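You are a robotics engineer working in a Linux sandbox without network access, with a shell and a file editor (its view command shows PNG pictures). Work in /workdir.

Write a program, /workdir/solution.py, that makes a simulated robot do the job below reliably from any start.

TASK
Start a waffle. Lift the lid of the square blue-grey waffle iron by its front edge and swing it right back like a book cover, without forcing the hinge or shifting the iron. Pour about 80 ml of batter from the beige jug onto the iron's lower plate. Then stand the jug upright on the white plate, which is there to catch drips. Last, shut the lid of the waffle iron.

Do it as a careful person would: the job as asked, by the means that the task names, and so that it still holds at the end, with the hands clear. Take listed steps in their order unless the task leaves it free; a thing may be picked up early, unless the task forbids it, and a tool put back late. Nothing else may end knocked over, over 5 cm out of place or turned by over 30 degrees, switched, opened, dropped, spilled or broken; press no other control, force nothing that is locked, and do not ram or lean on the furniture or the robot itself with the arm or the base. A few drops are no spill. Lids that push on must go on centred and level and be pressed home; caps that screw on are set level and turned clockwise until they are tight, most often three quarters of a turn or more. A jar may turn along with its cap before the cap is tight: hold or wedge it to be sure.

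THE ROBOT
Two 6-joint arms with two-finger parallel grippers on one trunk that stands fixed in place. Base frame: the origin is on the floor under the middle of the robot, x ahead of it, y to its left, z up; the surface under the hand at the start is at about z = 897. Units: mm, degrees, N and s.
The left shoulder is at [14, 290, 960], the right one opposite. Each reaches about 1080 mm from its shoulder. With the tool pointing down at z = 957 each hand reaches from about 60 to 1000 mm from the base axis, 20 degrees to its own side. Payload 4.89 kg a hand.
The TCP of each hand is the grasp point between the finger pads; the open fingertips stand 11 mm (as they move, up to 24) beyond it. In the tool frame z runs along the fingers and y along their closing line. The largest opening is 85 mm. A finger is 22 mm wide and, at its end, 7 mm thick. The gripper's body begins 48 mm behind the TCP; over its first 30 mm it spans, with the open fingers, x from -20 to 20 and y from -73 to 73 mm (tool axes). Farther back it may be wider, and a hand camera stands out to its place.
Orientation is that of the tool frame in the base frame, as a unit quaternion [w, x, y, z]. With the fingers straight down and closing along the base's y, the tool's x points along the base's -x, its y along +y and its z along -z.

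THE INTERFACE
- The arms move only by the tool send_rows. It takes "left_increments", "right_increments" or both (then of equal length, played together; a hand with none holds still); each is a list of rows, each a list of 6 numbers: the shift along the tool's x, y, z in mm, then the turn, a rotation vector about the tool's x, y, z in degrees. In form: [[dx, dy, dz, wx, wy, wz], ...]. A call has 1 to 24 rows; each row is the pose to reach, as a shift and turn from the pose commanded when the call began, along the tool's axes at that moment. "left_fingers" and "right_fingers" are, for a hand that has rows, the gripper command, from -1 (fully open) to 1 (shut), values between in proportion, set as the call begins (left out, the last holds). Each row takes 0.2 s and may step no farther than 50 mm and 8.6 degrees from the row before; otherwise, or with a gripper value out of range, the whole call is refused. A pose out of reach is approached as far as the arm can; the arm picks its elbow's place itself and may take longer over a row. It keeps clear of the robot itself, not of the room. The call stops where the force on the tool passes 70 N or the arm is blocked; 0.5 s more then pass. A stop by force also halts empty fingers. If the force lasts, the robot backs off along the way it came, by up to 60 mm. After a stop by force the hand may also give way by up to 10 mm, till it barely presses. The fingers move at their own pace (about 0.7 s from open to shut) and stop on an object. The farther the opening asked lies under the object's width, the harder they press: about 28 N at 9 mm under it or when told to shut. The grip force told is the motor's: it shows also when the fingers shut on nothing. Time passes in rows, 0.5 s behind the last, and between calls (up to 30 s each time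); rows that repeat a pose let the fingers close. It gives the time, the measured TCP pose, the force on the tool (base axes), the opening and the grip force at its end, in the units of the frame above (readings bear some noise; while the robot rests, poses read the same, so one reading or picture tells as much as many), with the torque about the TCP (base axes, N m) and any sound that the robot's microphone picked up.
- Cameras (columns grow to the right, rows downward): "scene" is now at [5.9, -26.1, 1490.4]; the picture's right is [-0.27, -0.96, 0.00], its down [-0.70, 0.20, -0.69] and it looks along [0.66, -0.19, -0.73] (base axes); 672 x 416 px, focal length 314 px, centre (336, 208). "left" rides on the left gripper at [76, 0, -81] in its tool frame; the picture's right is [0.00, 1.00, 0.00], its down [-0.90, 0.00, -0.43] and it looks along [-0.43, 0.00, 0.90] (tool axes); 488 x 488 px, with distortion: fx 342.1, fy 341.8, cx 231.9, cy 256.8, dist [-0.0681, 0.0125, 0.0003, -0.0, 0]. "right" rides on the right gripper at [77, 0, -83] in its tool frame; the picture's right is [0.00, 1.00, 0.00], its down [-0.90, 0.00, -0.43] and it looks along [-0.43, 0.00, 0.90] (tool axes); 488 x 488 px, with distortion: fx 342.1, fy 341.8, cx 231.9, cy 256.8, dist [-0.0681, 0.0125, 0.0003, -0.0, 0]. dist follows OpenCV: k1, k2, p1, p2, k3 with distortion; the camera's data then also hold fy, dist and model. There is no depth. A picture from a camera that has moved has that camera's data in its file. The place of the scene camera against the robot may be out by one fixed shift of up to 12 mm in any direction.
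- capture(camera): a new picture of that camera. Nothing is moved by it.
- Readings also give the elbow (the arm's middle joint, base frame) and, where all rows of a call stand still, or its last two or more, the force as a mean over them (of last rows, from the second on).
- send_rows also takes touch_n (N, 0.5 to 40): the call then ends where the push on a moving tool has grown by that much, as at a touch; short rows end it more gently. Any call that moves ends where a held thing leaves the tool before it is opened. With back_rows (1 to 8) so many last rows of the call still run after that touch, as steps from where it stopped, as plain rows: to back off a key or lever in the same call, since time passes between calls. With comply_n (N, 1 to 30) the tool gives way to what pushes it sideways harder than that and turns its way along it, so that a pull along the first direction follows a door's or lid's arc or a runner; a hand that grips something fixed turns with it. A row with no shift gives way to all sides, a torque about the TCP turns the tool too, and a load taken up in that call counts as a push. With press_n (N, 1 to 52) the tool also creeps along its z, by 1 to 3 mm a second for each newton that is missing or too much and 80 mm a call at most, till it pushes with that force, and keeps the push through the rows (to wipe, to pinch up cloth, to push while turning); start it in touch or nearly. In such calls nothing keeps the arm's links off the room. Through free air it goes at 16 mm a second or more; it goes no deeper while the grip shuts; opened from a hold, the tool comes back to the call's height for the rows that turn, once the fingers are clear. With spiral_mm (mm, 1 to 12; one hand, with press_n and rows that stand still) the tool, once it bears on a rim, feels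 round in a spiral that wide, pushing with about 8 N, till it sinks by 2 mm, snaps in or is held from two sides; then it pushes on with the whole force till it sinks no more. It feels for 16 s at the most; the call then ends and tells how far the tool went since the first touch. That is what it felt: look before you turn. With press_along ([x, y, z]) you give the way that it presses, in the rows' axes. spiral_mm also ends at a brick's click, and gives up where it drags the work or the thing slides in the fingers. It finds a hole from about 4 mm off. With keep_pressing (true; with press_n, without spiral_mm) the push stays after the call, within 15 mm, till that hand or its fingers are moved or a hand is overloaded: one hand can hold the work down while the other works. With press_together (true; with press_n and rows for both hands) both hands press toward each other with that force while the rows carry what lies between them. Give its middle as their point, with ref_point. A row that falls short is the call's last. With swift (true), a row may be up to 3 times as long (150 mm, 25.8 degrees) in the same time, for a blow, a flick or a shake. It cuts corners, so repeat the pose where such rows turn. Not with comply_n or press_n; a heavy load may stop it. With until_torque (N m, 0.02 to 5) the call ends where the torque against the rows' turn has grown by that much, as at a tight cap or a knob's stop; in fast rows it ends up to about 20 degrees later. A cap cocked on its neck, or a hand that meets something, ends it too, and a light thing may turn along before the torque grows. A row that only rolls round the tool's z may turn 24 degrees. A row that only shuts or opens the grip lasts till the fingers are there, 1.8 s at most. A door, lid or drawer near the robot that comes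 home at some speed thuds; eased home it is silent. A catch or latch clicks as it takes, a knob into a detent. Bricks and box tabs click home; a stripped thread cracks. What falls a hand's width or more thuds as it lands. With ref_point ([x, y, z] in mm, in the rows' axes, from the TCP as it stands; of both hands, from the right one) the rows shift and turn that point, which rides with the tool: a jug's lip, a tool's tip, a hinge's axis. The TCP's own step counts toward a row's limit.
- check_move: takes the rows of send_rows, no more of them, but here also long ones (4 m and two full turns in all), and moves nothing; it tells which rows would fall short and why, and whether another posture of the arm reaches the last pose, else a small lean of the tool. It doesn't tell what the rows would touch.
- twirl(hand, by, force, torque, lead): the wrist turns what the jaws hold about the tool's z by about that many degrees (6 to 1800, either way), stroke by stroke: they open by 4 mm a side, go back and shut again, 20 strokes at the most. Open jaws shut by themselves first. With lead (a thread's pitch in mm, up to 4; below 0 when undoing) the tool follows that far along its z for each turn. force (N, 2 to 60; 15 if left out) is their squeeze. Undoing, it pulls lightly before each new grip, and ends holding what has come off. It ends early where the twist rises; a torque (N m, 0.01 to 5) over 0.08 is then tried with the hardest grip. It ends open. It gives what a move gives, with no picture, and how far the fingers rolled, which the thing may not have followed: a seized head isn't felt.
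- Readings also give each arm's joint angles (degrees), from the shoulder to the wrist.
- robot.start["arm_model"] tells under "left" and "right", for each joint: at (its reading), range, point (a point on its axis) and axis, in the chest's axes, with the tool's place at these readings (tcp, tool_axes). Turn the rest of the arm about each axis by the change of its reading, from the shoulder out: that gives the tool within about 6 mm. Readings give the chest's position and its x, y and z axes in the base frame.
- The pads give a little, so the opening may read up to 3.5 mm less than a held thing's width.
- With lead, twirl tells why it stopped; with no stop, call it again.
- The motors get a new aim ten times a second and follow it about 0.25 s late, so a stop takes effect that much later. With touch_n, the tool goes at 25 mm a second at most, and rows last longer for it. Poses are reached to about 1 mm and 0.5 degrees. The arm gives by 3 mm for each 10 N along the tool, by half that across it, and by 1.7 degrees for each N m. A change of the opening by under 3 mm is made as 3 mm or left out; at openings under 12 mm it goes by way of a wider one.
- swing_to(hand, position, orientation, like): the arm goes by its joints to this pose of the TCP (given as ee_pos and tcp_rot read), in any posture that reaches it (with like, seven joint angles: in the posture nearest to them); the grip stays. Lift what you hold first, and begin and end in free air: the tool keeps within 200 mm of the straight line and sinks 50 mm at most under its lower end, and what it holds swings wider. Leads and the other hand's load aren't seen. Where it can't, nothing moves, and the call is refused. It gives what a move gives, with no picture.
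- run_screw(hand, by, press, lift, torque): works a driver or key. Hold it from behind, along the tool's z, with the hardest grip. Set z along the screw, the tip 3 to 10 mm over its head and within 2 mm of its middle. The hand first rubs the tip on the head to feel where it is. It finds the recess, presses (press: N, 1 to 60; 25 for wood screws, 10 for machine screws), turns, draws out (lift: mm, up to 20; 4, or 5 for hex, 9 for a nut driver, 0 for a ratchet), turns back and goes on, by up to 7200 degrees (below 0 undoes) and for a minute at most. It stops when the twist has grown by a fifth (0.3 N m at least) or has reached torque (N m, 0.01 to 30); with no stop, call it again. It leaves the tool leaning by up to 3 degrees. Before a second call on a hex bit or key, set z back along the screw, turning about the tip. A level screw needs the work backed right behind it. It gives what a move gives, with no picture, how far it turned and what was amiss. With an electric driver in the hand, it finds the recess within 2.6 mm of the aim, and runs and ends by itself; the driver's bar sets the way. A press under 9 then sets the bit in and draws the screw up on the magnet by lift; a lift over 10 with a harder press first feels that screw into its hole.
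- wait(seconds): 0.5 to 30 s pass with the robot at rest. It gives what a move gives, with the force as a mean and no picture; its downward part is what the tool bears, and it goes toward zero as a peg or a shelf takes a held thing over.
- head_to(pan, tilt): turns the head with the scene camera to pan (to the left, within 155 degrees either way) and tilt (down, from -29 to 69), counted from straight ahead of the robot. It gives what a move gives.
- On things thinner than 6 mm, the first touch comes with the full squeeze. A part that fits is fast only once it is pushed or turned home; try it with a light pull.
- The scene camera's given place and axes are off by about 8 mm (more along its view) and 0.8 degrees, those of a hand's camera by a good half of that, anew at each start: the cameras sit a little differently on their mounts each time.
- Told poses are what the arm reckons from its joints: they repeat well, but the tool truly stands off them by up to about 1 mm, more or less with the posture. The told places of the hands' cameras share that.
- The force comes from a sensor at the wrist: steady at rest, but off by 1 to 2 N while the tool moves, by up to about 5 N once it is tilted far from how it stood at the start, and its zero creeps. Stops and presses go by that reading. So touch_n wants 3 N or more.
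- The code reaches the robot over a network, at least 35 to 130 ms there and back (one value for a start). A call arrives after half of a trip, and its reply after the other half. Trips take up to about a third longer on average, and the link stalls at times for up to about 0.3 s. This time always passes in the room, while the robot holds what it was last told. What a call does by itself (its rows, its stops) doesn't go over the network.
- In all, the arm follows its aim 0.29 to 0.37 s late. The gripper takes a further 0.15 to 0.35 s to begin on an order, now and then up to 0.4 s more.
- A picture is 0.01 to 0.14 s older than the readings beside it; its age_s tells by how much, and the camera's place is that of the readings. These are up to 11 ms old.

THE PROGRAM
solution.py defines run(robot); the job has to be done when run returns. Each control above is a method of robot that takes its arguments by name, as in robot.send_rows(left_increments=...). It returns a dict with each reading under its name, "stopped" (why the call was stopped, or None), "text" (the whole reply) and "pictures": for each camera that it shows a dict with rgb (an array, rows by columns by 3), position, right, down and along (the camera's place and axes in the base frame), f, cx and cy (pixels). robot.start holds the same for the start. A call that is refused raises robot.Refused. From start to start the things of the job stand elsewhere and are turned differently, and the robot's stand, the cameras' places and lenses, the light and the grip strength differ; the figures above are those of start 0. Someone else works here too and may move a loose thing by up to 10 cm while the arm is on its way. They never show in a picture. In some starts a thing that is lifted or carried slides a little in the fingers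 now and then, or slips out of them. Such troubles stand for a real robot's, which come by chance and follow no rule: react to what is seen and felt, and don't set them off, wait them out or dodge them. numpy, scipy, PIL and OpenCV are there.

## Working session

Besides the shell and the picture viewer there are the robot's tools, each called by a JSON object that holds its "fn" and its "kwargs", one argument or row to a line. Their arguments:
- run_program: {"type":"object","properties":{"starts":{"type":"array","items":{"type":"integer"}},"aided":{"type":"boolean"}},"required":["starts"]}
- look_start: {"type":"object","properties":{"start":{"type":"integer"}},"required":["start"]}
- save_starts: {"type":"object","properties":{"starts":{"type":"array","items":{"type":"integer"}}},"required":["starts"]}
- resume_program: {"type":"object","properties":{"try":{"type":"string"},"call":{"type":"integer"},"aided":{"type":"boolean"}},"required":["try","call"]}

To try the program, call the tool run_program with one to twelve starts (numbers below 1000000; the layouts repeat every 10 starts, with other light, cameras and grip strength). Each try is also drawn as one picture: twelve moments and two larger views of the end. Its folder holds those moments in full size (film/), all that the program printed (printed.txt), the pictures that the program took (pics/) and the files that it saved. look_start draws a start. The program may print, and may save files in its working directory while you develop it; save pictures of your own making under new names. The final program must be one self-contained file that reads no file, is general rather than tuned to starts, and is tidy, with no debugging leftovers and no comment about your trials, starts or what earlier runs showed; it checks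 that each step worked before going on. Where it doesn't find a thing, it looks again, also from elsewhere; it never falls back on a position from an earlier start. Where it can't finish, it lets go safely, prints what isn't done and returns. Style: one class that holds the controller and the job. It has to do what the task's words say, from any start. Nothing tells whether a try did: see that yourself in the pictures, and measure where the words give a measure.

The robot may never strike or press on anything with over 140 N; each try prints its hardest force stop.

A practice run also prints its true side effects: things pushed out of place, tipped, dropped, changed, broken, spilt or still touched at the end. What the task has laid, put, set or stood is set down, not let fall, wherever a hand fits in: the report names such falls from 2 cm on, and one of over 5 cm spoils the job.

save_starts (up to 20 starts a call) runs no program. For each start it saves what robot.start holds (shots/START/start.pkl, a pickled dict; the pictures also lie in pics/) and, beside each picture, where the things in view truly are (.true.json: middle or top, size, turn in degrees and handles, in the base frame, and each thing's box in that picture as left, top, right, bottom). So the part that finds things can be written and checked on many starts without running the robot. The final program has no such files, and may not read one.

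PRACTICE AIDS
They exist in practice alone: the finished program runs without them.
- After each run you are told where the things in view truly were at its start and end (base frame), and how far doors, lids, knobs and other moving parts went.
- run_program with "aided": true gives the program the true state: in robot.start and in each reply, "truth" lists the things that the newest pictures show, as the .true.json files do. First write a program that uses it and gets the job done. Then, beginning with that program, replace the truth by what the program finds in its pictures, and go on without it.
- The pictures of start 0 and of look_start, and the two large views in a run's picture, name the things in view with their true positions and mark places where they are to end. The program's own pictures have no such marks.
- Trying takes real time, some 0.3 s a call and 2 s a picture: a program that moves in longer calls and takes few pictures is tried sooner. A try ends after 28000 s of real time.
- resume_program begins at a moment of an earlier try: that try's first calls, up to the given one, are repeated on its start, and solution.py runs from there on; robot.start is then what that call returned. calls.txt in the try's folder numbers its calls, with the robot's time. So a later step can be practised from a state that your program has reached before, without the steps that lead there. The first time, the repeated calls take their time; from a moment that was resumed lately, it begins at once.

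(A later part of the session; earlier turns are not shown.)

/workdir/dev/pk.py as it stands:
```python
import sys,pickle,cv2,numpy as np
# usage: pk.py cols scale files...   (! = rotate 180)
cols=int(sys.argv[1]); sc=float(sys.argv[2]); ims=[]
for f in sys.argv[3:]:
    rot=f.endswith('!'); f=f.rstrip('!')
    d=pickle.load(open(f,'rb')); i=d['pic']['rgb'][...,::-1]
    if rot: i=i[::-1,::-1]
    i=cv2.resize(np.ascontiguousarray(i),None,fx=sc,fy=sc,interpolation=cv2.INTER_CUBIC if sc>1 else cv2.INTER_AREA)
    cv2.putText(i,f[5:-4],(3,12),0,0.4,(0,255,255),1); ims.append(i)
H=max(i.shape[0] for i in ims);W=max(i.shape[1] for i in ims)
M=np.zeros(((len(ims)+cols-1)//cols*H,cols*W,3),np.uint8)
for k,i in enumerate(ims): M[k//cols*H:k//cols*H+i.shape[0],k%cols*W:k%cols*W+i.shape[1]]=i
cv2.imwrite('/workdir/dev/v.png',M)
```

```bash
cd /workdir; for n in 1 7; do echo == $n; cut -c1-170 runs/018_start$n/printed.txt | head -32; done;  python3 dev/vis/s6.py runs/018_start1 runs/018_start7 runs/018_start0 runs/018_start3 | grep -v "rim off"
```

```text
== 1
18 inspect iron 0.32 -0.13 err [-56.7  -0.2  -0. ] yaw 0.1 lid true -0.0
23 inspect iron 0.69 -0.3 err [-0.2  0.5 -0. ] yaw 0.1 lid true -0.0
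23 done: find the iron, the jug and the plate
   lid plan ('left', (35, 0, 1, 0))
30 confirm iron 0.6 -0.25 err [-0.7  0.5 -0.2] yaw 0.1 lid true -0.0
80 confirm iron 0.8 98.12 err [-1.4 -0.7 -0.2] yaw 0.1 lid true 97.7
   lid force 5.8
80 done: open the lid
85 inspect jug 0.65 0.45 err [-0.6 -0.2  0. ] yaw -0.0 tilt 0.0 true 0
   jug plan 23 left (90, 'azimuth', -16)
100 confirm jug 0.58 0 err [ 0.3  0.  -0.2] yaw -0.7 tilt 0.0 true 0
111 watch grip 0.66 0 err [-1.1  0.8 -0. ] yaw -0.4 tilt 0.5 true 1 | grip [ 1.7 -0.   0.6] [-0.1 -0.6 -0.4] w 13.1
125 level 0.75 [0.52, 40.96, 0.66] err [ 0.1 -0.5 -1.1] yaw 0.5 tilt 0.7 true 1 | grip [ 1.3 -1.2  0.9] [-0.5 -0.9 -0.6] w 13.1
147 watch grip 0.7 0 err [-1.2  1.5 -0.3] yaw 0.6 tilt 0.4 true 1 | grip [2.1 0.5 0.2] [-0.1 -0.9 -0.7] w 13.1
156 watch grip 0.61 0 err [-0.5  0.7  0.6] yaw 0.8 tilt 41.4 true 42 | grip [2.3 0.3 0.6] [-0.6  0.1 -0.7] w 12.9
   onset 52.55 tilt 55.66
170 watch grip 0.63 0 err [ 0.2  0.8 -0.6] yaw -0.0 tilt 54.5 true 55 | grip [ 1.5 -1.1  1.4] [-0.2  0.4 -0.5] w 12.9
190 level 0.76 [0.53, 40.75, 0.44] err [ 0.5 -0.7 -0.7] yaw -0.2 tilt 0.4 true 0 | grip [ 1.1 -1.   0.5] [-0.7 -1.  -0.7] w 13.1
214 watch grip 0.7 0 err [-0.9  1.9  0.4] yaw -0.2 tilt 0.1 true 0 | grip [ 2.3  0.9 -0.1] [-0.4 -0.7 -0.7] w 13.1
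   poured 1 of 238; excess 3.02
223 watch grip 0.69 0 err [-0.9  0.6  0.4] yaw 0.9 tilt 40.9 true 42 | grip [2.9 1.  0.7] [-0.9  0.4 -0.9] w 12.9
   onset 52.64 tilt 57.21
237 watch grip 0.63 0 err [ 0.2  0.1 -0.4] yaw -0.0 tilt 55.8 true 56 | grip [ 1.4 -1.1  1.4] [-0.1  0.5 -0.4] w 12.9
257 level 0.77 [0.53, 40.9, 0.48] err [ 0.3  0.  -0.6] yaw 0.4 tilt 0.5 true 1 | grip [ 1.4 -1.1  0.3] [-0.8 -0.7 -0.7] w 12.9
279 watch grip 0.71 0 err [-1.   1.7 -0. ] yaw 0.4 tilt 0.8 true 1 | grip [2.6 1.1 0.3] [-0.5 -0.4 -0.6] w 12.9
   poured 0 of 238; excess 4.63
288 watch grip 0.74 0 err [-0.5  0.4  1.1] yaw 0.7 tilt 41.0 true 42 | grip [3.  1.1 0.2] [-1.1  0.6 -0.9] w 12.9
   onset 52.57 tilt 58.67
302 watch grip 0.64 0 err [ 0.3  0.3 -0.1] yaw 1.1 tilt 57.1 true 58 | grip [ 1.5 -1.   1.2] [-0.1  0.8 -0.3] w 12.9
322 level 0.75 [0.53, 39.81, 0.44] err [ 0.6 -0.8 -0.4] yaw 0.7 tilt 0.4 true 0 | grip [ 1.4 -1.1  0.9] [-0.9 -0.6 -0.8] w 12.9
345 watch grip 0.7 0 err [-0.7  1.2  0.5] yaw 0.9 tilt 0.6 true 0 | grip [2.7 0.8 0.2] [-0.5 -0.3 -0.7] w 12.9
   poured 7 of 238; excess 5.61
== 7
17 inspect iron 0.59 -0.07 err [-0.2  0.3 -0.2] yaw 0.1 lid true -0.0
17 done: find the iron, the jug and the plate
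   lid plan ('left', (35, 0, 1, 0))
24 confirm iron 0.58 -0.2 err [-0.4  1.5  0.4] yaw 0.2 lid true -0.0
74 confirm iron 0.81 97.99 err [-0.   0.2  0.4] yaw 0.2 lid true 97.9
   lid force 5.6
74 done: open the lid
88 inspect jug 0.52 0.42 err [0.5 0.5 0. ] yaw -0.5 tilt 0.0 true 0
   jug plan 0 None None
124 inspect jug 0.54 0.41 err [0.7 0.8 0. ] yaw -0.5 tilt 0.0 true 0
   jug plan 31 left (-90, 'azimuth', -87)
139 confirm jug 0.62 0 err [ 0.3 -0.   0.1] yaw -0.1 tilt 0.0 true 0
150 watch grip 0.73 0 err [-0.5  0.9  0.1] yaw 0.2 tilt 2.4 true 2 | grip [ 0.3  2.1 -0.6] [-0.3 -2.2 -0.2] w 13.2
163 level 0.77 [0.52, 36.9, 1.15] err [ 0.3 -0.2 -0.9] yaw 0.4 tilt 1.2 true 2 | grip [0.6 2.4 1.7] [ 0.3 -1.1 -0.2] w 13.2
178 watch grip 0.65 0 err [-0.1  1.   0.2] yaw 0.5 tilt 2.4 true 2 | grip [-0.2  2.4 -0.6] [-0.3 -2.5 -0.3] w 13.7
187 watch grip 0.71 0 err [-0.1  1.7  1.1] yaw -1.0 tilt 44.8 true 45 | grip [ 1.3  0.9 -1.3] [ 0.1 -1.6  0.1] w 13.2
   onset 54.38 tilt 57.66
202 watch grip 0.73 0 err [-0.   1.2  1.7] yaw -1.0 tilt 57.9 true 58 | grip [ 1.   1.3 -1.2] [ 0.  -1.3 -0.3] w 13.2
220 level 0.76 [0.51, 35.56, 0.16] err [ 0.2  0.2 -1.2] yaw 0.5 tilt 0.2 true 0 | grip [0.5 2.3 1.1] [ 0.3 -1.5 -0.4] w 13.2
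236 watch grip 0.59 0 err [-0.3  0.6 -0. ] yaw 0.5 tilt 0.7 true 0 | grip [ 0.3  2.1 -0.6] [-0.2 -2.1 -0.5] w 13.2
   poured 9 of 211; excess 2.66
245 watch grip 0.72 0 err [-0.7  1.2  1.2] yaw -0.2 tilt 45.0 true 45 | grip [ 1.4  0.7 -0.8] [ 0.4 -1.1  0.2] w 13.2
   onset 55.0 tilt 63.29
260 watch grip 0.75 0 err [0.5 1.8 0.8] yaw 0.3 tilt 62.7 true 63 | grip [ 0.7  1.2 -1.2] [ 0.  -0.9 -0.6] w 13.2
278 level 0.76 [0.57, 27.81, 0.28] err [ 0.7  0.2 -0.1] yaw 0.6 tilt 0.3 true 0 | grip [0.2 2.7 0.9] [ 0.3 -1.3 -0.5] w 13.2
294 watch grip 0.63 0 err [0.3 0.2 0.7] yaw 0.3 tilt 0.5 true 0 | grip [ 0.1  2.5 -0.2] [-0.3 -1.8 -0.3] w 13.2
   poured 59 of 211; excess 4.45
302 watch grip 0.69 0 err [0.1 0.8 0.7] yaw -0.3 tilt 48.3 true 48 | grip [ 1.1  1.2 -1.1] [ 0.3 -1.  -0.5] w 13.2
   onset 58.84 tilt 65.08
317 watch grip 0.76 0 err [-0.2  2.1  0.5] yaw 0.3 tilt 64.7 true 65 | grip [ 1.   1.3 -1.1] [ 0.2 -0.7 -0.8] w 13.2
336 level 0.81 [0.59, 24.21, 0.11] err [ 0.4  0.1 -0.7] yaw 0.5 tilt 0.1 true 0 | grip [0.5 2.3 0.9] [ 0.3 -1.1 -0.5] w 13.2
351 watch grip 0.65 0 err [-0.2  0.6  0.7] yaw 0.3 tilt 0.5 true 0 | grip [ 1.1  1.4 -0.1] [ 0.4 -0.7 -0.4] w 13.2
uns/018_start1/11_read_level.pkl 4 top level 40.96 multi level 41.14 radius 45.55 mad 0.13 Fz [-1.42, -1.6, -1.6, -1.4]
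uns/018_start1/18_read_level.pkl 4 top level 40.75 multi level 40.91 radius 45.53 mad 0.15 Fz [-1.78, -1.28, -1.4, -1.94]
uns/018_start1/25_read_level.pkl 4 top level 40.90 multi level 40.84 radius 45.57 mad 0.14 Fz [-1.67, -2.03, -1.71, -2.34]
uns/018_start1/32_read_level.pkl 4 top level 39.81 multi level 39.79 radius 45.58 mad 0.17 Fz [-2.0, -1.69, -1.46, -1.67]
uns/018_start1/39_read_level.pkl 4 top level 27.64 multi level 30.70 radius 44.87 mad 0.15 Fz [-1.27, -1.2, -1.18, -0.99]
uns/018_start7/11_read_level.pkl 3 top level 36.90 multi level 47.05 radius 43.66 mad 0.22 Fz [-5.72, -5.66, -6.28]
uns/018_start7/17_read_level.pkl 3 top level 35.56 multi level 37.42 radius 45.18 mad 0.15 Fz [-6.18, -5.74, -5.82]
uns/018_start7/23_read_level.pkl 3 top level 27.81 multi level 30.22 radius 44.95 mad 0.14 Fz [-5.4, -5.32, -5.1]
uns/018_start7/29_read_level.pkl 3 top level 24.21 multi level 28.47 radius 44.57 mad 0.14 Fz [-4.86, -5.26, -4.99]
uns/018_start0/10_read_level.pkl 2 top level 36.26 multi level 39.32 radius 44.92 mad 0.10 Fz [-3.68, -3.74]
uns/018_start0/17_read_level.pkl 2 top level 36.34 multi level 39.30 radius 44.94 mad 0.10 Fz [-4.24, -4.12]
uns/018_start0/26_read_level.pkl 2 top level 36.38 multi level 39.07 radius 44.99 mad 0.11 Fz [-3.85, -4.04]
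uns/018_start0/31_read_level.pkl 2 top level 35.87 multi level 37.17 radius 45.18 mad 0.18 Fz [-3.78, -3.56]
uns/018_start0/38_read_level.pkl 3 top level 36.99 multi level 39.64 radius 45.00 mad 0.14 Fz [-4.87, -4.83, -4.27]
uns/018_start0/44_read_level.pkl 3 top level 37.23 multi level 39.25 radius 45.06 mad 0.18 Fz [-4.58, -4.85, -4.67]
uns/018_start0/50_read_level.pkl 3 top level 36.47 multi level 39.28 radius 44.99 mad 0.21 Fz [-4.18, -4.32, -4.09]
uns/018_start0/63_read_level.pkl 3 top level 34.60 multi level 36.60 radius 44.98 mad 0.12 Fz [-4.23, -3.61, -3.83]
uns/018_start0/71_read_level.pkl 3 top level 34.30 multi level 36.71 radius 44.97 mad 0.16 Fz [-3.8, -3.89, -3.88]
uns/018_start3/10_read_level.pkl 3 top level 39.99 multi level 43.95 radius 44.69 mad 0.22 Fz [-5.63, -5.72, -5.47]
```

```bash
cd /workdir; ls runs/018_start3/*.pkl | tr '\n' ' '; python3 dev/pk.py 3 1.2 runs/018_start3/1[789]_*.pkl runs/018_start0/3[14]_*.pkl runs/018_start0/74_*.pkl
```

```text
runs/018_start3/01_calibrate.pkl runs/018_start3/02_calibrate.pkl runs/018_start3/03_overviews.pkl runs/018_start3/04_inspect_iron.pkl runs/018_start3/05_confirm_lid.pkl runs/018_start3/06_confirm_lid.pkl runs/018_start3/07_inspect_jug.pkl runs/018_start3/08_confirm_jug.pkl runs/018_start3/09_seen_grip.pkl runs/018_start3/10_read_level.pkl runs/018_start3/11_dbg_oblique.pkl runs/018_start3/12_dbg_oblique.pkl runs/018_start3/13_seen_grip.pkl runs/018_start3/14_seen_grip.pkl runs/018_start3/15_inspect_jug.pkl runs/018_start3/16_confirm_jug.pkl runs/018_start3/17_seen_grip.pkl runs/018_start3/18_seen_grip.pkl runs/018_start3/19_seen_grip.pkl runs/018_start3/20_seen_grip.pkl runs/018_start3/21_seen_grip.pkl runs/018_start3/22_seen_grip.pkl runs/018_start3/23_seen_grip.pkl runs/018_start3/24_seen_grip.pkl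 runs/018_start3/25_seen_grip.pkl runs/018_start3/26_seen_grip.pkl 
```

View /workdir/dev/v.png

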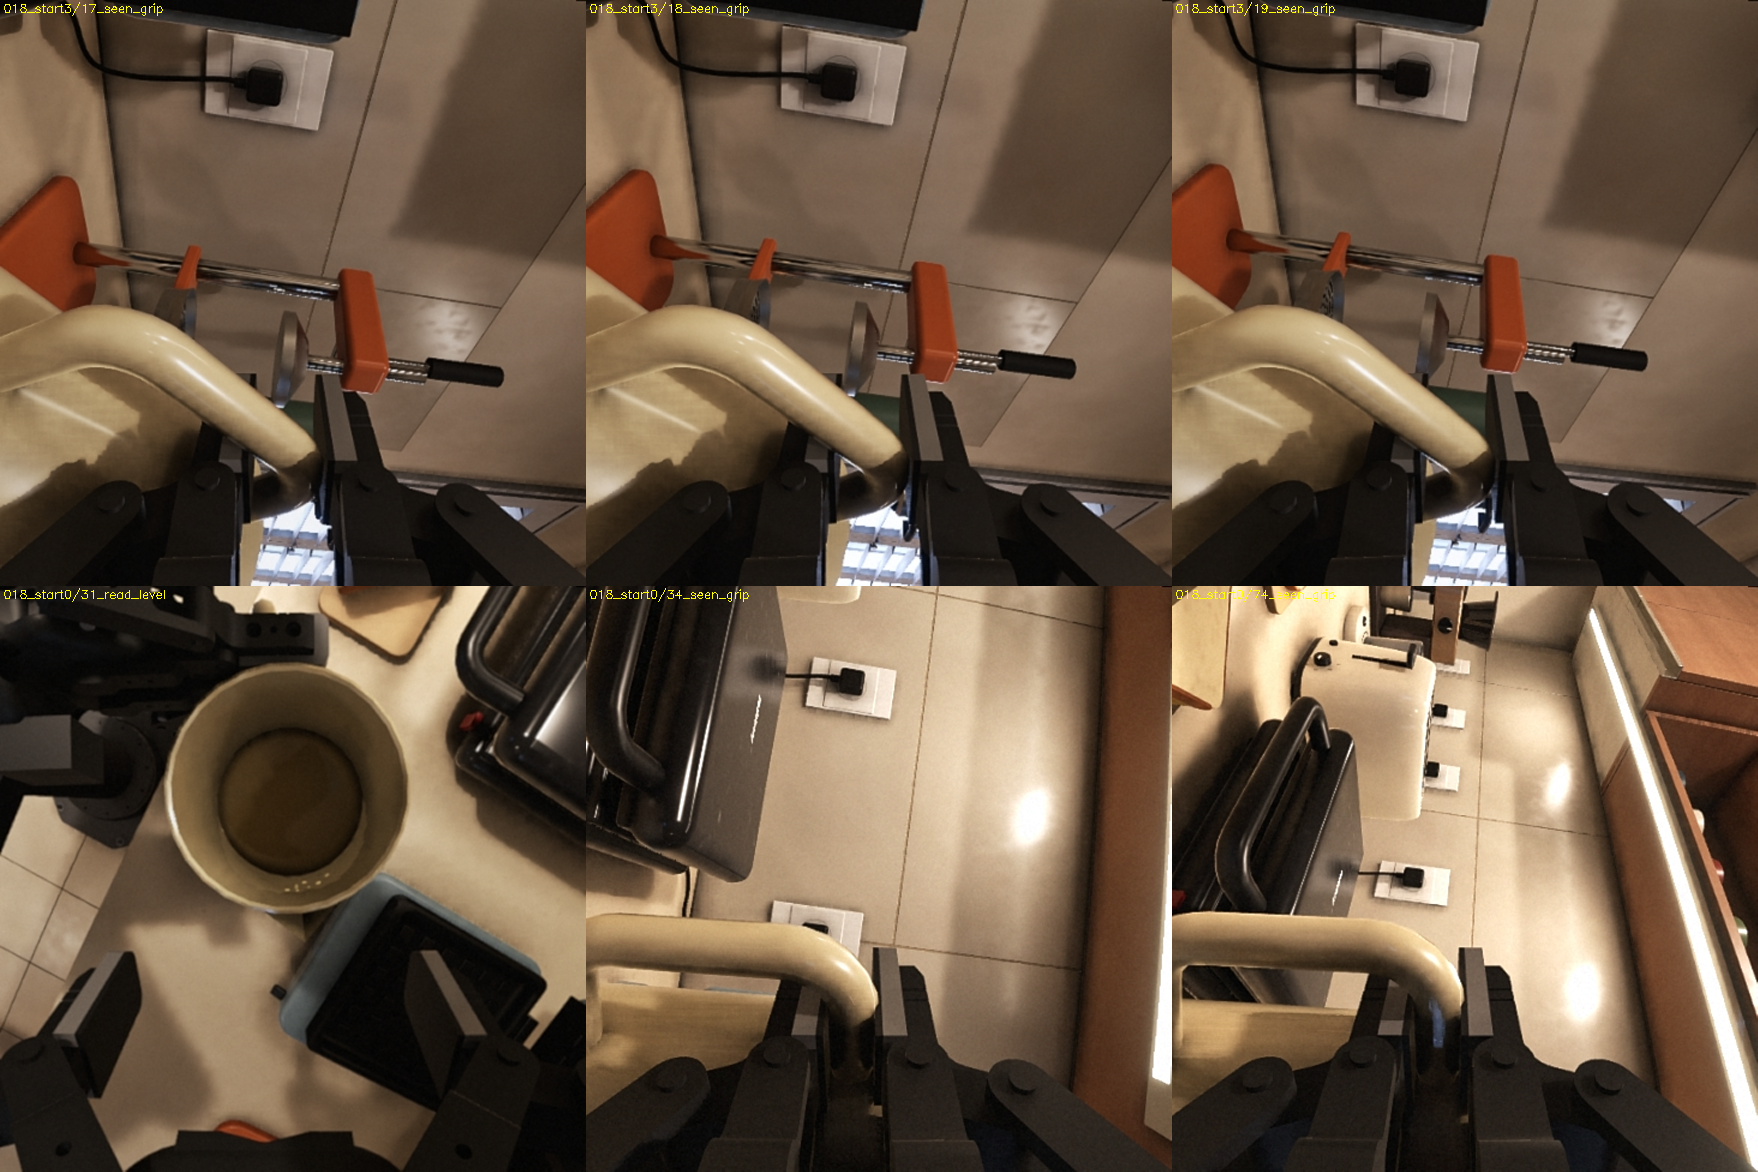

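```bash
cd /workdir; ls; ls dev dev/vis runs; wc -l dev/p*.py; cat dev/build.sh; cat dev/p1_head.py
```

```text
__pycache__
dev
pics
runs
shots
solution.py
start0
dev:
b1.py
base.py
build.sh
dbg.py
e1.py
e2.py
e3.py
e4.py
e5.py
e6.py
fake.py
g1.py
g2.py
g3.py
g4.py
g5.py
k0.py
k1.py
k2.py
k3.py
m0.png
m12.png
m18.png
m6.png
mk.py
mont.py
p1_head.py
p1_old.py
p2_motion.py
p3_engine.py
p3_truth.py
p3_vision.py
p4_job.py
p4_old.py
p5_debug.py
pk.py
summ.py
t_hook.py
t_lid.py
t_lift.py
v.png
v1.png
vis
why.py
why2.py

dev/vis:
a1.py
a2.py
ba.py
dims.json
eng.py
mounts.pkl
off.py
s1.py
s2.py
s3.py
s4.py
s5.py
s6.py
s7.py
s8.py
z1.py

runs:
002_start0
003_start0
004_start0
005_start0
006_start0
007_start0
008_start2
008_start4
009_start4
010_start4
011_start1
011_start10
011_start3
011_start5
011_start6
011_start7
011_start8
011_start9
012_start9
013_start9
014_start9
015_start9
016_start0
016_start9
017_start0
018_start0
018_start1
018_start3
018_start7
  232 dev/p1_head.py
  124 dev/p1_old.py
  256 dev/p2_motion.py
  177 dev/p3_engine.py
   72 dev/p3_truth.py
  146 dev/p3_vision.py
  477 dev/p4_job.py
  325 dev/p4_old.py
   72 dev/p5_debug.py
   13 dev/pk.py
 1894 total
#!/bin/bash
cd /workdir; cat dev/p1_head.py dev/p2_motion.py dev/p3_engine.py dev/p3_vision.py dev/p4_job.py $(for f in "$@"; do echo dev/$f; done) > solution.py; python3 -m py_compile solution.py
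"""Start a waffle: open the iron, pour 80 ml of batter, stand the jug on the plate, shut the iron.

Poses are 4x4 matrices in the base frame (mm, degrees). Each thing has a frame at its foot: the
iron's under the middle of its pan with x towards the hinge, the jug's under its axis with x towards
the spout, the plate's under its middle. Things are found by fitting their outlines to the pictures.
"""
from itertools import product
from types import SimpleNamespace

import cv2
import numpy as np
from scipy import ndimage
from scipy.spatial.transform import Rotation

HANDS = ("left", "right")
X, Y, Z = np.eye(3)
COUNTER_Z = 897.0
PORTION_ML = 80.0

# The right arm; the left one is its mirror image.
SHOULDER = np.array([60.0, -420.0, 960.0])
UPPER_ARM, FOREARM, WRIST_SIDE, WRIST_LINK, TOOL_LENGTH = 425.0, 392.0, 134.0, 100.0, 242.0
TOOL_AT_ZERO = np.array([[-1.0, 0, 0], [0, 0, 1], [0, 1, 0]])
JOINT_RANGE = np.array([[-165, 165], [-90, 107], [14, 158], [-60, 235], [18, 162], [-168, 168]], float)
STEEP, LEVEL = 1, -1  # the wrist's two postures, named after the tool directions that they suit
MIRROR = np.diag([1.0, -1, 1, 1])
CAMERA_IN_TOOL = np.array([76.5, 0, -82.0])
SIGHT_IN_TOOL = np.array([-0.233, 0, 0.972])  # a line of sight that passes clear of the fingers

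# The things, each in its own frame.
LID_BAR, LID_HINGE = np.array([-134.7, 0, 82.7]), np.array([100.0, 0, 70])
LID_OPEN = 100.0
PAN_TOP, PAN_HALF = 64.0, 92.0
JUG_HEIGHT, JUG_RADIUS = 120.0, 52.0
JUG_FLOOR, JUG_BORE = 4.0, (45.0, 46.5)  # inner radius at the floor and at the rim
JUG_LIP = np.array([62.0, 0, 120])
JUG_BAR, JUG_BAR_SLOPE = np.array([-66.5, 0, 101.7]), 8.0  # the upper bar of the handle
PLATE_FLOOR = 8.0
CARRY_HEIGHT = 130.0  # of the jug's foot: it clears the pan even if it hangs from its handle

# What hides edges from a camera: boxes (low corner, high corner, radius added round them).
BULK = {"iron": [((-97, -74, 0), (81, 74, 40), 25), ((-78, -78, 0), (78, 78, 63), 12)],
        "lid": [((-69, -74, 70), (69, 74, 97), 25), ((-82, -82, 64), (82, 82, 80), 8),
                ((-135, -44, 73), (-135, 44, 93), 10)],
        "jug": [((0, 0, 0), (0, 0, 120), 51)],
        "handle": [((-86, 0, 94), (-50, 0, 112), 8)]}

# Spots on each thing and the range of their colour: L over the picture's median, a and b less the median.
COLOURS = {"iron": (list(product((-60, 0, 60), (-65, 0, 65), (97,))) + list(product((-122,), (-60, -30, 0, 30, 60), (16, 28))),
                    (0.33, -16, -28), (2.0, -4, -7)),
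           "body": (list(product((-20, 0, 20), (-20, 0, 20), (15, 40))), (0.3, -7, -6), (2.0, 7, 18)),
           "plate": (list(product((-50, 0, 50), (-50, 0, 50), (10,))), (0.95, -11, -15), (3.0, 4, 5))}

# Space that the arms leave to the room and to the iron's neighbours: boxes in the iron's frame.
FAR = 3000.0
ROOM = {
    "counter": [((-349, -FAR, -FAR), (FAR, FAR, 0))],
    "wall": [((266, -FAR, 0), (FAR, FAR, FAR)), ((-54, -FAR, 600), (FAR, FAR, FAR))],
    "neighbours": [((-69, -FAR, 0), (FAR, -270, FAR)), ((-109, -FAR, 0), (FAR, -240, 25)),
                   ((-174, 190, 0), (FAR, FAR, 130)), ((-174, 560, 0), (FAR, FAR, 260)),
                   ((-324, 275, 0), (FAR, FAR, 60))],
}


# ---------------------------------------------------------------------- geometry

def unit(v):
    v = np.asarray(v, float)
    return v / np.linalg.norm(v, axis=-1, keepdims=True)


def turn(axis, degrees):
    """Rotation matrix, or a stack of them for several angles."""
    return Rotation.from_rotvec(np.radians(np.asarray(degrees, float))[..., None] * axis).as_matrix()


def pose(position=(0, 0, 0), rotation=np.eye(3)):
    position = np.asarray(position, float)
    T = np.zeros(np.broadcast_shapes(position.shape[:-1], rotation.shape[:-2]) + (4, 4))
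    T[..., :3, :3], T[..., :3, 3], T[..., 3, 3] = rotation, position, 1
    return T


def apply(T, points):
    return np.asarray(points, float) @ np.swapaxes(T[..., :3, :3], -1, -2) + T[..., None, :3, 3]


def swung(centre, axis, degrees):
    """The motion that turns about an axis through a given point."""
    return pose(centre, turn(axis, degrees)) @ pose(-np.asarray(centre, float))


def on_counter(x, y, yaw=0.0, height=0.0):
    return pose((x, y, COUNTER_Z + height), turn(Z, yaw))


def heading(vector):
    return np.degrees(np.arctan2(vector[1], vector[0]))


def lean(T):
    """The angle between a frame's z and the vertical."""
    return np.degrees(np.arccos(np.clip(T[2, 2], -1, 1)))


def pointing(azimuth, pitch):
    """Tool orientation: fingers towards the azimuth, pitched down, closing level, camera underneath."""
    return turn(Z, azimuth) @ turn(Y, pitch + 90)


def gap(a, b):
    """Distance and angle between two poses."""
    angle = Rotation.from_matrix(a[:3, :3].T @ b[:3, :3]).magnitude()
    return np.linalg.norm(a[:3, 3] - b[:3, 3]), np.degrees(angle)


def straight(a, b, mm, degrees=4.0):
    """Poses from a to b along a straight line, in steps no longer than those given."""
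    distance, angle = gap(a, b)
    s = np.linspace(0, 1, int(np.ceil(max(distance / mm, angle / degrees, 1))) + 1)[:, None]
    spin = Rotation.from_matrix(a[:3, :3].T @ b[:3, :3]).as_rotvec()
    return pose(a[:3, 3] + s * (b[:3, 3] - a[:3, 3]), a[:3, :3] @ Rotation.from_rotvec(s * spin).as_matrix())


def eased(count):
    """Shares of a way, up to 1, with a soft start and end."""
    return (1 - np.cos(np.linspace(0, np.pi, count + 1)[1:])) / 2


def circle(radius, z, angles):
    a = np.radians(angles)
    return np.stack(np.broadcast_arrays(radius * np.cos(a), radius * np.sin(a), z), -1)


def beyond(box, points):
    """How far points lie outside a box (frame, low corner, high corner, added radius): sideways, and up or down."""
    frame, low, high, rounding = box
    local = (points - frame[:3, 3]) @ frame[:3, :3]
    excess = np.maximum(low - local, local - high)
    return np.linalg.norm(np.maximum(excess[..., :2], 0), axis=-1) - rounding, excess[..., 2]


# ---------------------------------------------------------------------- outlines

def edge(points, radius=0.0, facing=(0, 0, 0), also=(0, 0, 0), shade=0):
    """Rows (place, direction, facing, also, radius, shade) for both sides of an edge, sharp or rounded.

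    A side counts where it looks both of the ways given. Shade is 1 or -1 if it is brighter or darker beyond."""
    along = unit(np.gradient(points, axis=0, edge_order=2))
    rest = [np.broadcast_to(v, points.shape) for v in (facing, also)]
    rest += [np.broadcast_to(v, len(points)) for v in (radius, shade)]
    return np.vstack([np.column_stack([points, way * along] + rest) for way in (1, -1)])


def line(start, end, count, radius=0.0, **sides):
    return edge(np.linspace(start, end, count), radius, **sides)


def ring(radius, z, count, facing=1, **sides):
    outward = circle(1.0, 0.0, np.linspace(0, 360, count, endpoint=False))
    return edge(radius * outward + z * Z, facing=facing * outward, **sides)


def rectangle(front, back, half, corner, z, fillet, **sides):
    """The edge round a level rectangle with round corners, itself rounded by a fillet."""
    centres = [(x, y * (half - corner), z)
               for x, y in ((back - corner, 1), (front + corner, 1), (front + corner, -1), (back - corner, -1))]
    rows = []
    for k, centre in enumerate(centres):
        outward, side = circle(1.0, 0.0, 90 * k + np.array([15, 45, 75])), circle(1.0, 0.0, 90 * k + 90)
        rows.append(edge(centre + (corner - fillet) * outward, fillet, outward, **sides))
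        run_along = np.linspace(centre, centres[(k + 1) % 4], 14)
        rows.append(edge(run_along + (corner - fillet) * side, fillet, side, **sides))
    return np.vstack(rows)


def tube(corners, radius, counts, **sides):
    """The edges of a round handle that runs through corners, with bends at them."""
    corners = np.array(corners, float)
    bend = 14.5 * unit(np.diff(corners, axis=0))
    starts, ends = np.vstack([corners[0], corners[1:-1] + bend[1:]]), np.vstack([corners[1:-1] - bend[:-1], corners[-1]])
    s = np.array([0.2, 0.4, 0.6, 0.8])[:, None]
    runs = [np.linspace(a, b, count) for a, b, count in zip(starts, ends, counts)]
    runs += [(1 - s) ** 2 * a + 2 * s * (1 - s) * c + s ** 2 * b for a, c, b in zip(ends, corners[1:], starts[1:])]
    return np.vstack([edge(points, radius, **sides) for points in runs])


OUTLINES = {name: np.vstack(edges) for name, edges in {
    "finger": [line((11, 1.6, -24), (11, 1.6, 5), 14, facing=-Y, shade=-1),
               line((11, 6.73, -24), (11, 6.73, -4), 10, facing=Y, shade=-1),
               line((11, 2, -26.23), (11, 5.2, -26.23), 6, facing=-Z, shade=-1),
               line((5.78, 1, 6.09), (5.78, 5, 6.09), 6, 5.22, facing=Z),
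               line((6, 0.2, 11.31), (-5, 0.2, 11.31), 7, facing=Z, shade=1),
               line((-11, 0.2, 3), (-11, 0.2, -23), 14, facing=-X, shade=1)],
    "iron": [rectangle(-121.5, 103, 99.1, 24.6, 32.9, 6.4, also=Z), rectangle(-121.7, 103, 99.3, 24.6, 5.7, 0, also=-Z),
             rectangle(-89.8, 89.6, 89.9, 13, 58.9, 4.2, also=Z, shade=1),
             rectangle(-89.8, 89.6, 89.9, 13, 39.8, 0, also=-Z, shade=1)],
    "lid": [rectangle(-93.2, 94.2, 99.1, 24.9, 88.7, 8.8, also=Z), rectangle(-93.2, 94.2, 99.1, 24.9, 75.2, 3.8, also=-Z),
            rectangle(-91.5, 89.9, 89.9, 2, 66.6, 0, shade=1),
            tube([(-101, 50.3, 82.7), LID_BAR + 50.3 * Y, LID_BAR - 50.3 * Y, (-101, -50.3, 82.7)], 7.6, (6, 20, 6), shade=1)],
    "jug": [ring(51.9, 120, 40), ring(48.7, 120, 40, facing=-1, shade=-1), ring(45.9, 1, 30, also=-Z),
            line((0, 0, 8), (0, 0, 112), 14, np.linspace(47.4, 51.3, 14))],
    "handle": [tube([(-54, 0, 29.6), (-84.1, 0, 35.6), (-87.8, 0, 98), (-55, 0, 103.8)], 5.7, (7, 14, 8)),
               line((52, 12.9, 121.5), (62.1, 2.6, 121.5), 5, facing=X), line((52, -12.9, 121.5), (62.1, -2.6, 121.5), 5, facing=X)],
    "batter": [ring(1.0, 0, 90, shade=1)],
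    "plate": [ring(93.9, 20.4, 48, shade=-1), ring(97.2, 21, 48, shade=1), ring(100.2, 21.1, 48, shade=-1)],
}.items()}


def run(robot):
    WaffleJob(robot).run()


class WaffleJob:
    """The controller and the job.

    A step that cannot be done raises RuntimeError; a jug that shifts in the fingers raises InterruptedError."""

    def __init__(self, robot):
        self.robot = robot
        self.state = robot.start
        self.aim = {hand: self.tool(hand) for hand in HANDS}
        self.mount = {camera: np.eye(4) for camera in HANDS + ("scene",)}  # true against told place
        self.at = {}  # the frames of the things that have been found
        self.room = None  # the iron's frame as first seen
        self.lid_angle = 0.0
        self.holder = None  # the hand that has the jug
        self.grip = None  # that hand's pose in the jug's frame
        self.grip_width = None  # the opening with that grip
        self.askew = False  # the jug has shifted since it was gripped
        self.full = None  # the ml in the jug before the pouring
```

```bash
cd /workdir; cat dev/p2_motion.py
```

```text
    # ------------------------------------------------------------------ arm model

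    def joints(self, hand, T, wrist_sign=None):
        """Joint angles for a stack of tool poses; NaN where the pose is out of reach.

        wrist_sign picks one of the wrist's two postures, by default the present one."""
        sign = wrist_sign or self.wrist_sign(hand)
        if hand == "left":
            T = MIRROR @ T @ MIRROR
        wrist = T[:, :3, 3] - TOOL_LENGTH * T[:, :3, 2] - SHOULDER
        radius = np.maximum(np.hypot(wrist[:, 0], wrist[:, 1]), WRIST_SIDE)
        q1 = np.arctan2(wrist[:, 1], wrist[:, 0]) - np.arcsin(WRIST_SIDE / radius)
        M = turn(Z, -np.degrees(q1)) @ T[:, :3, :3] @ TOOL_AT_ZERO.T
        q5 = sign * np.arccos(np.clip(M[:, 1, 1], -1, 1))
        q6 = np.arctan2(-sign * M[:, 1, 0], sign * M[:, 1, 2])
        link = np.arctan2(-sign * M[:, 0, 1], -sign * M[:, 2, 1])
        out = np.sqrt(radius ** 2 - WRIST_SIDE ** 2) - WRIST_LINK * np.cos(link)
        up = wrist[:, 2] + WRIST_LINK * np.sin(link)
        cosine = (out ** 2 + up ** 2 - UPPER_ARM ** 2 - FOREARM ** 2) / (2 * UPPER_ARM * FOREARM)
        q3 = np.arccos(np.where(np.abs(cosine) <= 1, cosine, np.nan))
        q2 = np.arctan2(out, up) - np.arctan2(FOREARM * np.sin(q3), UPPER_ARM + FOREARM * np.cos(q3))
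        return np.degrees(np.stack([q1, q2, q3, q2 + q3 - link, q5, q6], 1))

    @staticmethod
    def forward(hand, q):
        """Tool poses, and the centres and radii of spheres that cover the arm, for a stack of joint angles."""
        link_frame = turn(Y, q[:, 1] + q[:, 2] - q[:, 3])
        link = link_frame @ X
        elbow = turn(Y, q[:, 1]) @ (UPPER_ARM * Z)
        wrist = elbow + turn(Y, q[:, 1] + q[:, 2]) @ (FOREARM * Z)
        balls = [(s * elbow + 138 * Y, 58) for s in np.linspace(0, 1, 7)] + [(elbow + 70 * Y, 62), (elbow, 60)]
        balls += [(elbow + s * (wrist - elbow) + 7 * Y, 45) for s in np.linspace(0.15, 0.85, 6)]
        balls += [(wrist - 12 * Y, 47), (wrist + 60 * Y, 45)]
        balls += [(wrist + WRIST_SIDE * Y + s * link, 47) for s in (-15, 45)]
        base = pose(SHOULDER, turn(Z, q[:, 0]))
        centres = apply(base, np.stack([centre for centre, _ in balls], 1))
        rotation = link_frame @ turn(X, -q[:, 4]) @ turn(Y, q[:, 5]) @ TOOL_AT_ZERO
        T = base @ pose(wrist + WRIST_SIDE * Y + WRIST_LINK * link, rotation) @ pose(TOOL_LENGTH * Z)
        if hand == "left":
            T, centres = MIRROR @ T @ MIRROR, centres * (1, -1, 1)
        return T, centres, np.array([radius for _, radius in balls], float)

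    def wrist_sign(self, hand):
        return 1 if self.state[hand + "_joint angles"][5] > 0 else -1

    def bodies(self, hand, T, width, wrist_sign=None):
        """Spheres (centres, radii) for the arm, the gripper's body and the fingers along a path."""
        _, arm, arm_radii = self.forward(hand, self.joints(hand, T, wrist_sign))
        body = np.array([(0, 0, z, 45) for z in (-100, -145, -190, -230, -262)]
                        + [(80, 0, -92, 32), (45, 0, -110, 28), (0, 0, -70, 28)], float)
        fingers = np.array([(0, side * (width / 2 * share + y), z, radius) for side in (1, -1)
                            for share, y, z, radius in ((1, 4, 10, 13), (1, 9, -15, 15), (0.5, 32, -45, 22),
                                                        (0.3, 35, -72, 22))])
        return {"arm": (arm, arm_radii), "hand": (apply(T, body[:, :3]), body[:, 3]),
                "fingers": (apply(T, fingers[:, :3]), fingers[:, 3])}

    @staticmethod
    def jug_spheres(jug):
        points = np.vstack([circle(r, z, np.arange(0, 360, 30)) for r, z in ((45, 4), (47, 60), (48, 116))]
                           + [[(62, 0, 116), (-89, 0, 40), (-89, 0, 100)]])
        return apply(jug, points), np.full(len(points), 5.0)

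    # ------------------------------------------------------------------ clearance

    def solids(self):
        """What stands about: name -> list of (frame, low corner, high corner, corner radius)."""
        solids = {}
        if self.room is None:
            return {"counter": [(on_counter(0, 0), (300, -FAR, -FAR), (FAR, FAR, 150), 0),
                                (on_counter(0, 0), (620, -FAR, -FAR), (FAR, FAR, FAR), 0)]}
        for name, boxes in ROOM.items():
            solids[name] = [(self.room, low, high, 0) for low, high in boxes]
        iron = self.at["iron"]
        lid = iron @ swung(LID_HINGE, Y, self.lid_angle)
        solids["iron"] = [(iron, (-132, -100, 0), (110, 100, 40), 0),
                          (iron, (-PAN_HALF, -PAN_HALF, 0), (110, PAN_HALF, PAN_TOP), 0)]
        solids["lid"] = [(lid, (-96, -99, 64), (106, 99, 98), 0), (lid, (-143, -58, 75), (-96, 58, 91), 0)]
        if "plate" in self.at:
            solids["plate"] = [(self.at["plate"], (0, 0, 0), (0, 0, 21), 103)]
        if "jug" in self.at and self.holder is None:
            solids["jug"] = [(self.at["jug"], (0, 0, 0), (0, 0, JUG_HEIGHT), JUG_RADIUS),
                             (self.at["jug"], (-89, 0, 24), (60, 0, 110), 6)]
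        return solids

    @staticmethod
    def solid_distance(solid, centres, radii):
        return (np.hypot(*np.maximum(beyond(solid, centres), 0)) - radii).min()

    @staticmethod
    def sphere_distance(a, b):
        return (np.linalg.norm(a[0][:, :, None] - b[0][:, None], axis=-1) - a[1][:, None] - b[1]).min()

    def clearance(self, hand, path, width=45.0, touching=(), grip=None, other=None, wrist_sign=None):
        """The least free space in mm along a path of tool poses; -inf if the arm cannot follow it.

        touching names the solids that the fingers, or the jug held with grip, are meant to reach.
        other is the pose of the other hand, if not its present one."""
        path = np.reshape(path, (-1, 4, 4))
        q = self.joints(hand, path, wrist_sign)
        q[:, 4] = np.abs(q[:, 4])
        if not np.all((q > JOINT_RANGE[:, 0]) & (q < JOINT_RANGE[:, 1])) or np.any(np.abs(np.diff(q[:, 5])) > 170):
            return -np.inf
        parts = self.bodies(hand, path, width, wrist_sign)
        if grip is not None:
            parts["jug"] = self.jug_spheres(path @ np.linalg.inv(grip))
        far_hand = self.other(hand)
        far_pose = (self.aim[far_hand] if other is None else other)[None]
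        far_parts = list(self.bodies(far_hand, far_pose, 85).values())
        if self.holder == far_hand:
            far_parts.append(self.jug_spheres(far_pose @ np.linalg.inv(self.grip)))
        own_arm = parts["arm"][0][:, :-4], parts["arm"][1][:-4]
        trunk = (np.eye(4), (-200, -110, 0), (110, 110, 1700), 0)
        free = []
        for part, spheres in parts.items():
            for name, solids in self.solids().items():
                if name == "jug" and grip is not None or part in ("fingers", "jug") and name in touching:
                    continue
                if part == "hand" and name in touching and name in ("jug", "lid"):
                    continue
                allowance = -15 if part == "arm" else 10 if part == "jug" else 0
                free += [self.solid_distance(solid, *spheres) + allowance for solid in solids]
            free += [self.sphere_distance(spheres, far) - 20 for far in far_parts]
            free.append(self.solid_distance(trunk, *spheres))
            if part != "arm":
                free.append(self.sphere_distance(spheres, own_arm) + 15)
        return min(free)

    # ------------------------------------------------------------------ motion

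    @staticmethod
    def other(hand):
        return HANDS[hand == "left"]

    def tool(self, hand):
        w, x, y, z = self.state[hand + "_tcp_rot"]
        return pose(self.state[hand + "_ee_pos"], Rotation.from_quat([x, y, z, w]).as_matrix())

    def width(self, hand):
        return self.state[hand + "_grip_width"]

    def follow(self, hand, path, width=None, bound=False, **options):
        """Run through tool poses, one per row. Returns why the motion was stopped, or None.

        A hand that is bound to the lid goes on from its last aim rather than from its measured pose."""
        for first in range(0, len(path), 24):
            part = np.asarray(path[first:first + 24])
            origin = self.aim[hand] if bound or first else self.tool(hand)
            steps = np.linalg.inv(origin) @ part
            rows = np.hstack([steps[:, :3, 3], np.degrees(Rotation.from_matrix(steps[:, :3, :3]).as_rotvec())])
            call = {hand + "_increments": rows.round(3).tolist()}
            if width is not None:
                call[hand + "_fingers"] = float(np.clip(1 - width / 42.5, -1, 1))
            self.state = self.robot.send_rows(**call, **options)
            if self.state["stopped"]:
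                self.aim[hand] = self.tool(hand)
                return self.state["stopped"]
            self.aim[hand] = part[-1]
        return None

    def drive(self, hand, path, **options):
        """Follow a path on which nothing is to be met."""
        stop = self.follow(hand, path, **options)
        distance, angle = gap(self.tool(hand), path[-1])
        if stop or distance > 12 or angle > 4:
            raise RuntimeError(f"the {hand} arm did not get through: {stop or 'it fell short'}")

    def set_fingers(self, hand, width):
        self.follow(hand, [self.aim[hand]] * 3, width=width, bound=True)

    def pause(self, seconds):
        self.state = self.robot.wait(seconds=seconds)

    def joint_route(self, hand, poses):
        """Tool poses along straight lines in joint space through the given poses."""
        corners = self.joints(hand, np.array(poses))
        if np.isnan(corners).any():
            return None
        q = np.vstack([np.linspace(a, b, int(np.abs(b - a).max()) + 2) for a, b in zip(corners, corners[1:])])
        T = self.forward(hand, q)[0]
        shift = np.linalg.norm(np.diff(T[:, :3, 3], axis=0), axis=1)
        spin = Rotation.from_matrix(np.swapaxes(T[:-1, :3, :3], 1, 2) @ T[1:, :3, :3]).magnitude()
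        rows = np.r_[0, np.cumsum(np.maximum(shift / 36, np.degrees(spin) / 7))]
        marks = np.linspace(0, rows[-1], int(np.ceil(rows[-1])) + 1)
        return self.forward(hand, np.stack([np.interp(marks, rows, column) for column in q.T], 1))[0]

    def travel(self, hand, goal, width=None):
        """Take an empty hand through free air, by a detour if that leaves more room."""
        start = self.tool(hand)
        if max(gap(start, goal)) < 1:
            return self.set_fingers(hand, width) if width is not None else None
        span = max(self.width(hand), width or 0)
        enough = min(35, self.clearance(hand, start, span) - 3, self.clearance(hand, goal, span) - 3)
        offsets = [None, (0, 0, 70), (-40, 0, 150), (-110, 0, 60), (-60, 0, 240)]
        park = self.park_pose(hand)
        hubs = [None, pose(-np.sign(park[1, 3]) * 470 * Y + (70, 0, 60)) @ park, park]
        best, most = None, -np.inf
        for hub, leave, arrive in sorted(product(range(3), range(5), range(5)), key=lambda d: 2 * d[0] + d[1] + d[2]):
            poses = [start] + ([pose(offsets[leave]) @ start] if leave else []) + ([hubs[hub]] if hub else [])
            poses += ([pose(offsets[arrive]) @ goal] if arrive else []) + [goal]
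            path = self.joint_route(hand, poses)
            free = -np.inf if path is None else self.clearance(hand, path[1:], span)
            if free > most:
                best, most = path, free
            if most >= max(enough, 3):
                break
        if most < min(enough, 0) or best is None:
            raise RuntimeError(f"no free way for the {hand} arm")
        self.drive(hand, list(best[1:]) + [goal], width=width)

    def park_pose(self, hand, wrist_sign=None):
        side = 1 if hand == "left" else -1
        if (wrist_sign or self.wrist_sign(hand)) == STEEP:
            return pose((320, side * 620, 1270), pointing(0, 90))
        return pose((545, side * 540, 1300), pointing(side * 5, 0) @ turn(Z, 180))

    def set_wrist(self, hand, wrist_sign):
        """Change the wrist's posture, in the free air of the parking place."""
        if self.wrist_sign(hand) == wrist_sign:
            return
        self.park(hand)
        goal = self.park_pose(hand, wrist_sign)
        like = np.insert(self.joints(hand, goal[None], wrist_sign)[0], 2, 0)
        x, y, z, w = Rotation.from_matrix(goal[:3, :3]).as_quat()
        self.state = self.robot.swing_to(hand=hand, position=goal[:3, 3].tolist(), orientation=[w, x, y, z],
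                                         like=like.tolist())
        self.aim[hand] = self.tool(hand)
        if self.wrist_sign(hand) != wrist_sign:
            raise RuntimeError(f"the {hand} wrist did not turn over")

    def park(self, hand):
        self.travel(hand, self.park_pose(hand))

    def viewpoint(self, hands, target, distances, pitches, azimuths, other=None):
        """The best (clearance, hand, tool pose) from which a hand camera sees a point, preferring early options."""
        best = (-np.inf, -np.inf, None, None)
        for hand, distance, pitch, azimuth in product(hands, distances, pitches, azimuths):
            rotation = pointing(azimuth, pitch)
            T = pose(target - rotation @ (CAMERA_IN_TOOL + distance * SIGHT_IN_TOOL), rotation)
            beside = other if self.holder else self.park_pose(self.other(hand))
            free = self.clearance(hand, T, 85, other=beside)
            merit = (min(free, 30) - 0.02 * abs(azimuth - azimuths[0]) - 0.3 * abs(pitch - pitches[0])
                     - 0.1 * abs(distance - distances[0]))
            if merit > best[0]:
                best = (merit, free, hand, T)
        return best[1:]

    def go_and_look(self, hands, target, distances, pitches, azimuths):
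        """Point the camera of a free hand at a target. Returns the hand, or None if there is no room for it."""
        hands = [hand for hand in hands if hand != self.holder]
        free, hand, T = self.viewpoint(hands, target, distances, pitches, azimuths)
        if free < 5:
            return None
        if not self.holder:
            self.park(self.other(hand))
        self.travel(hand, T, width=85)
        return hand
```

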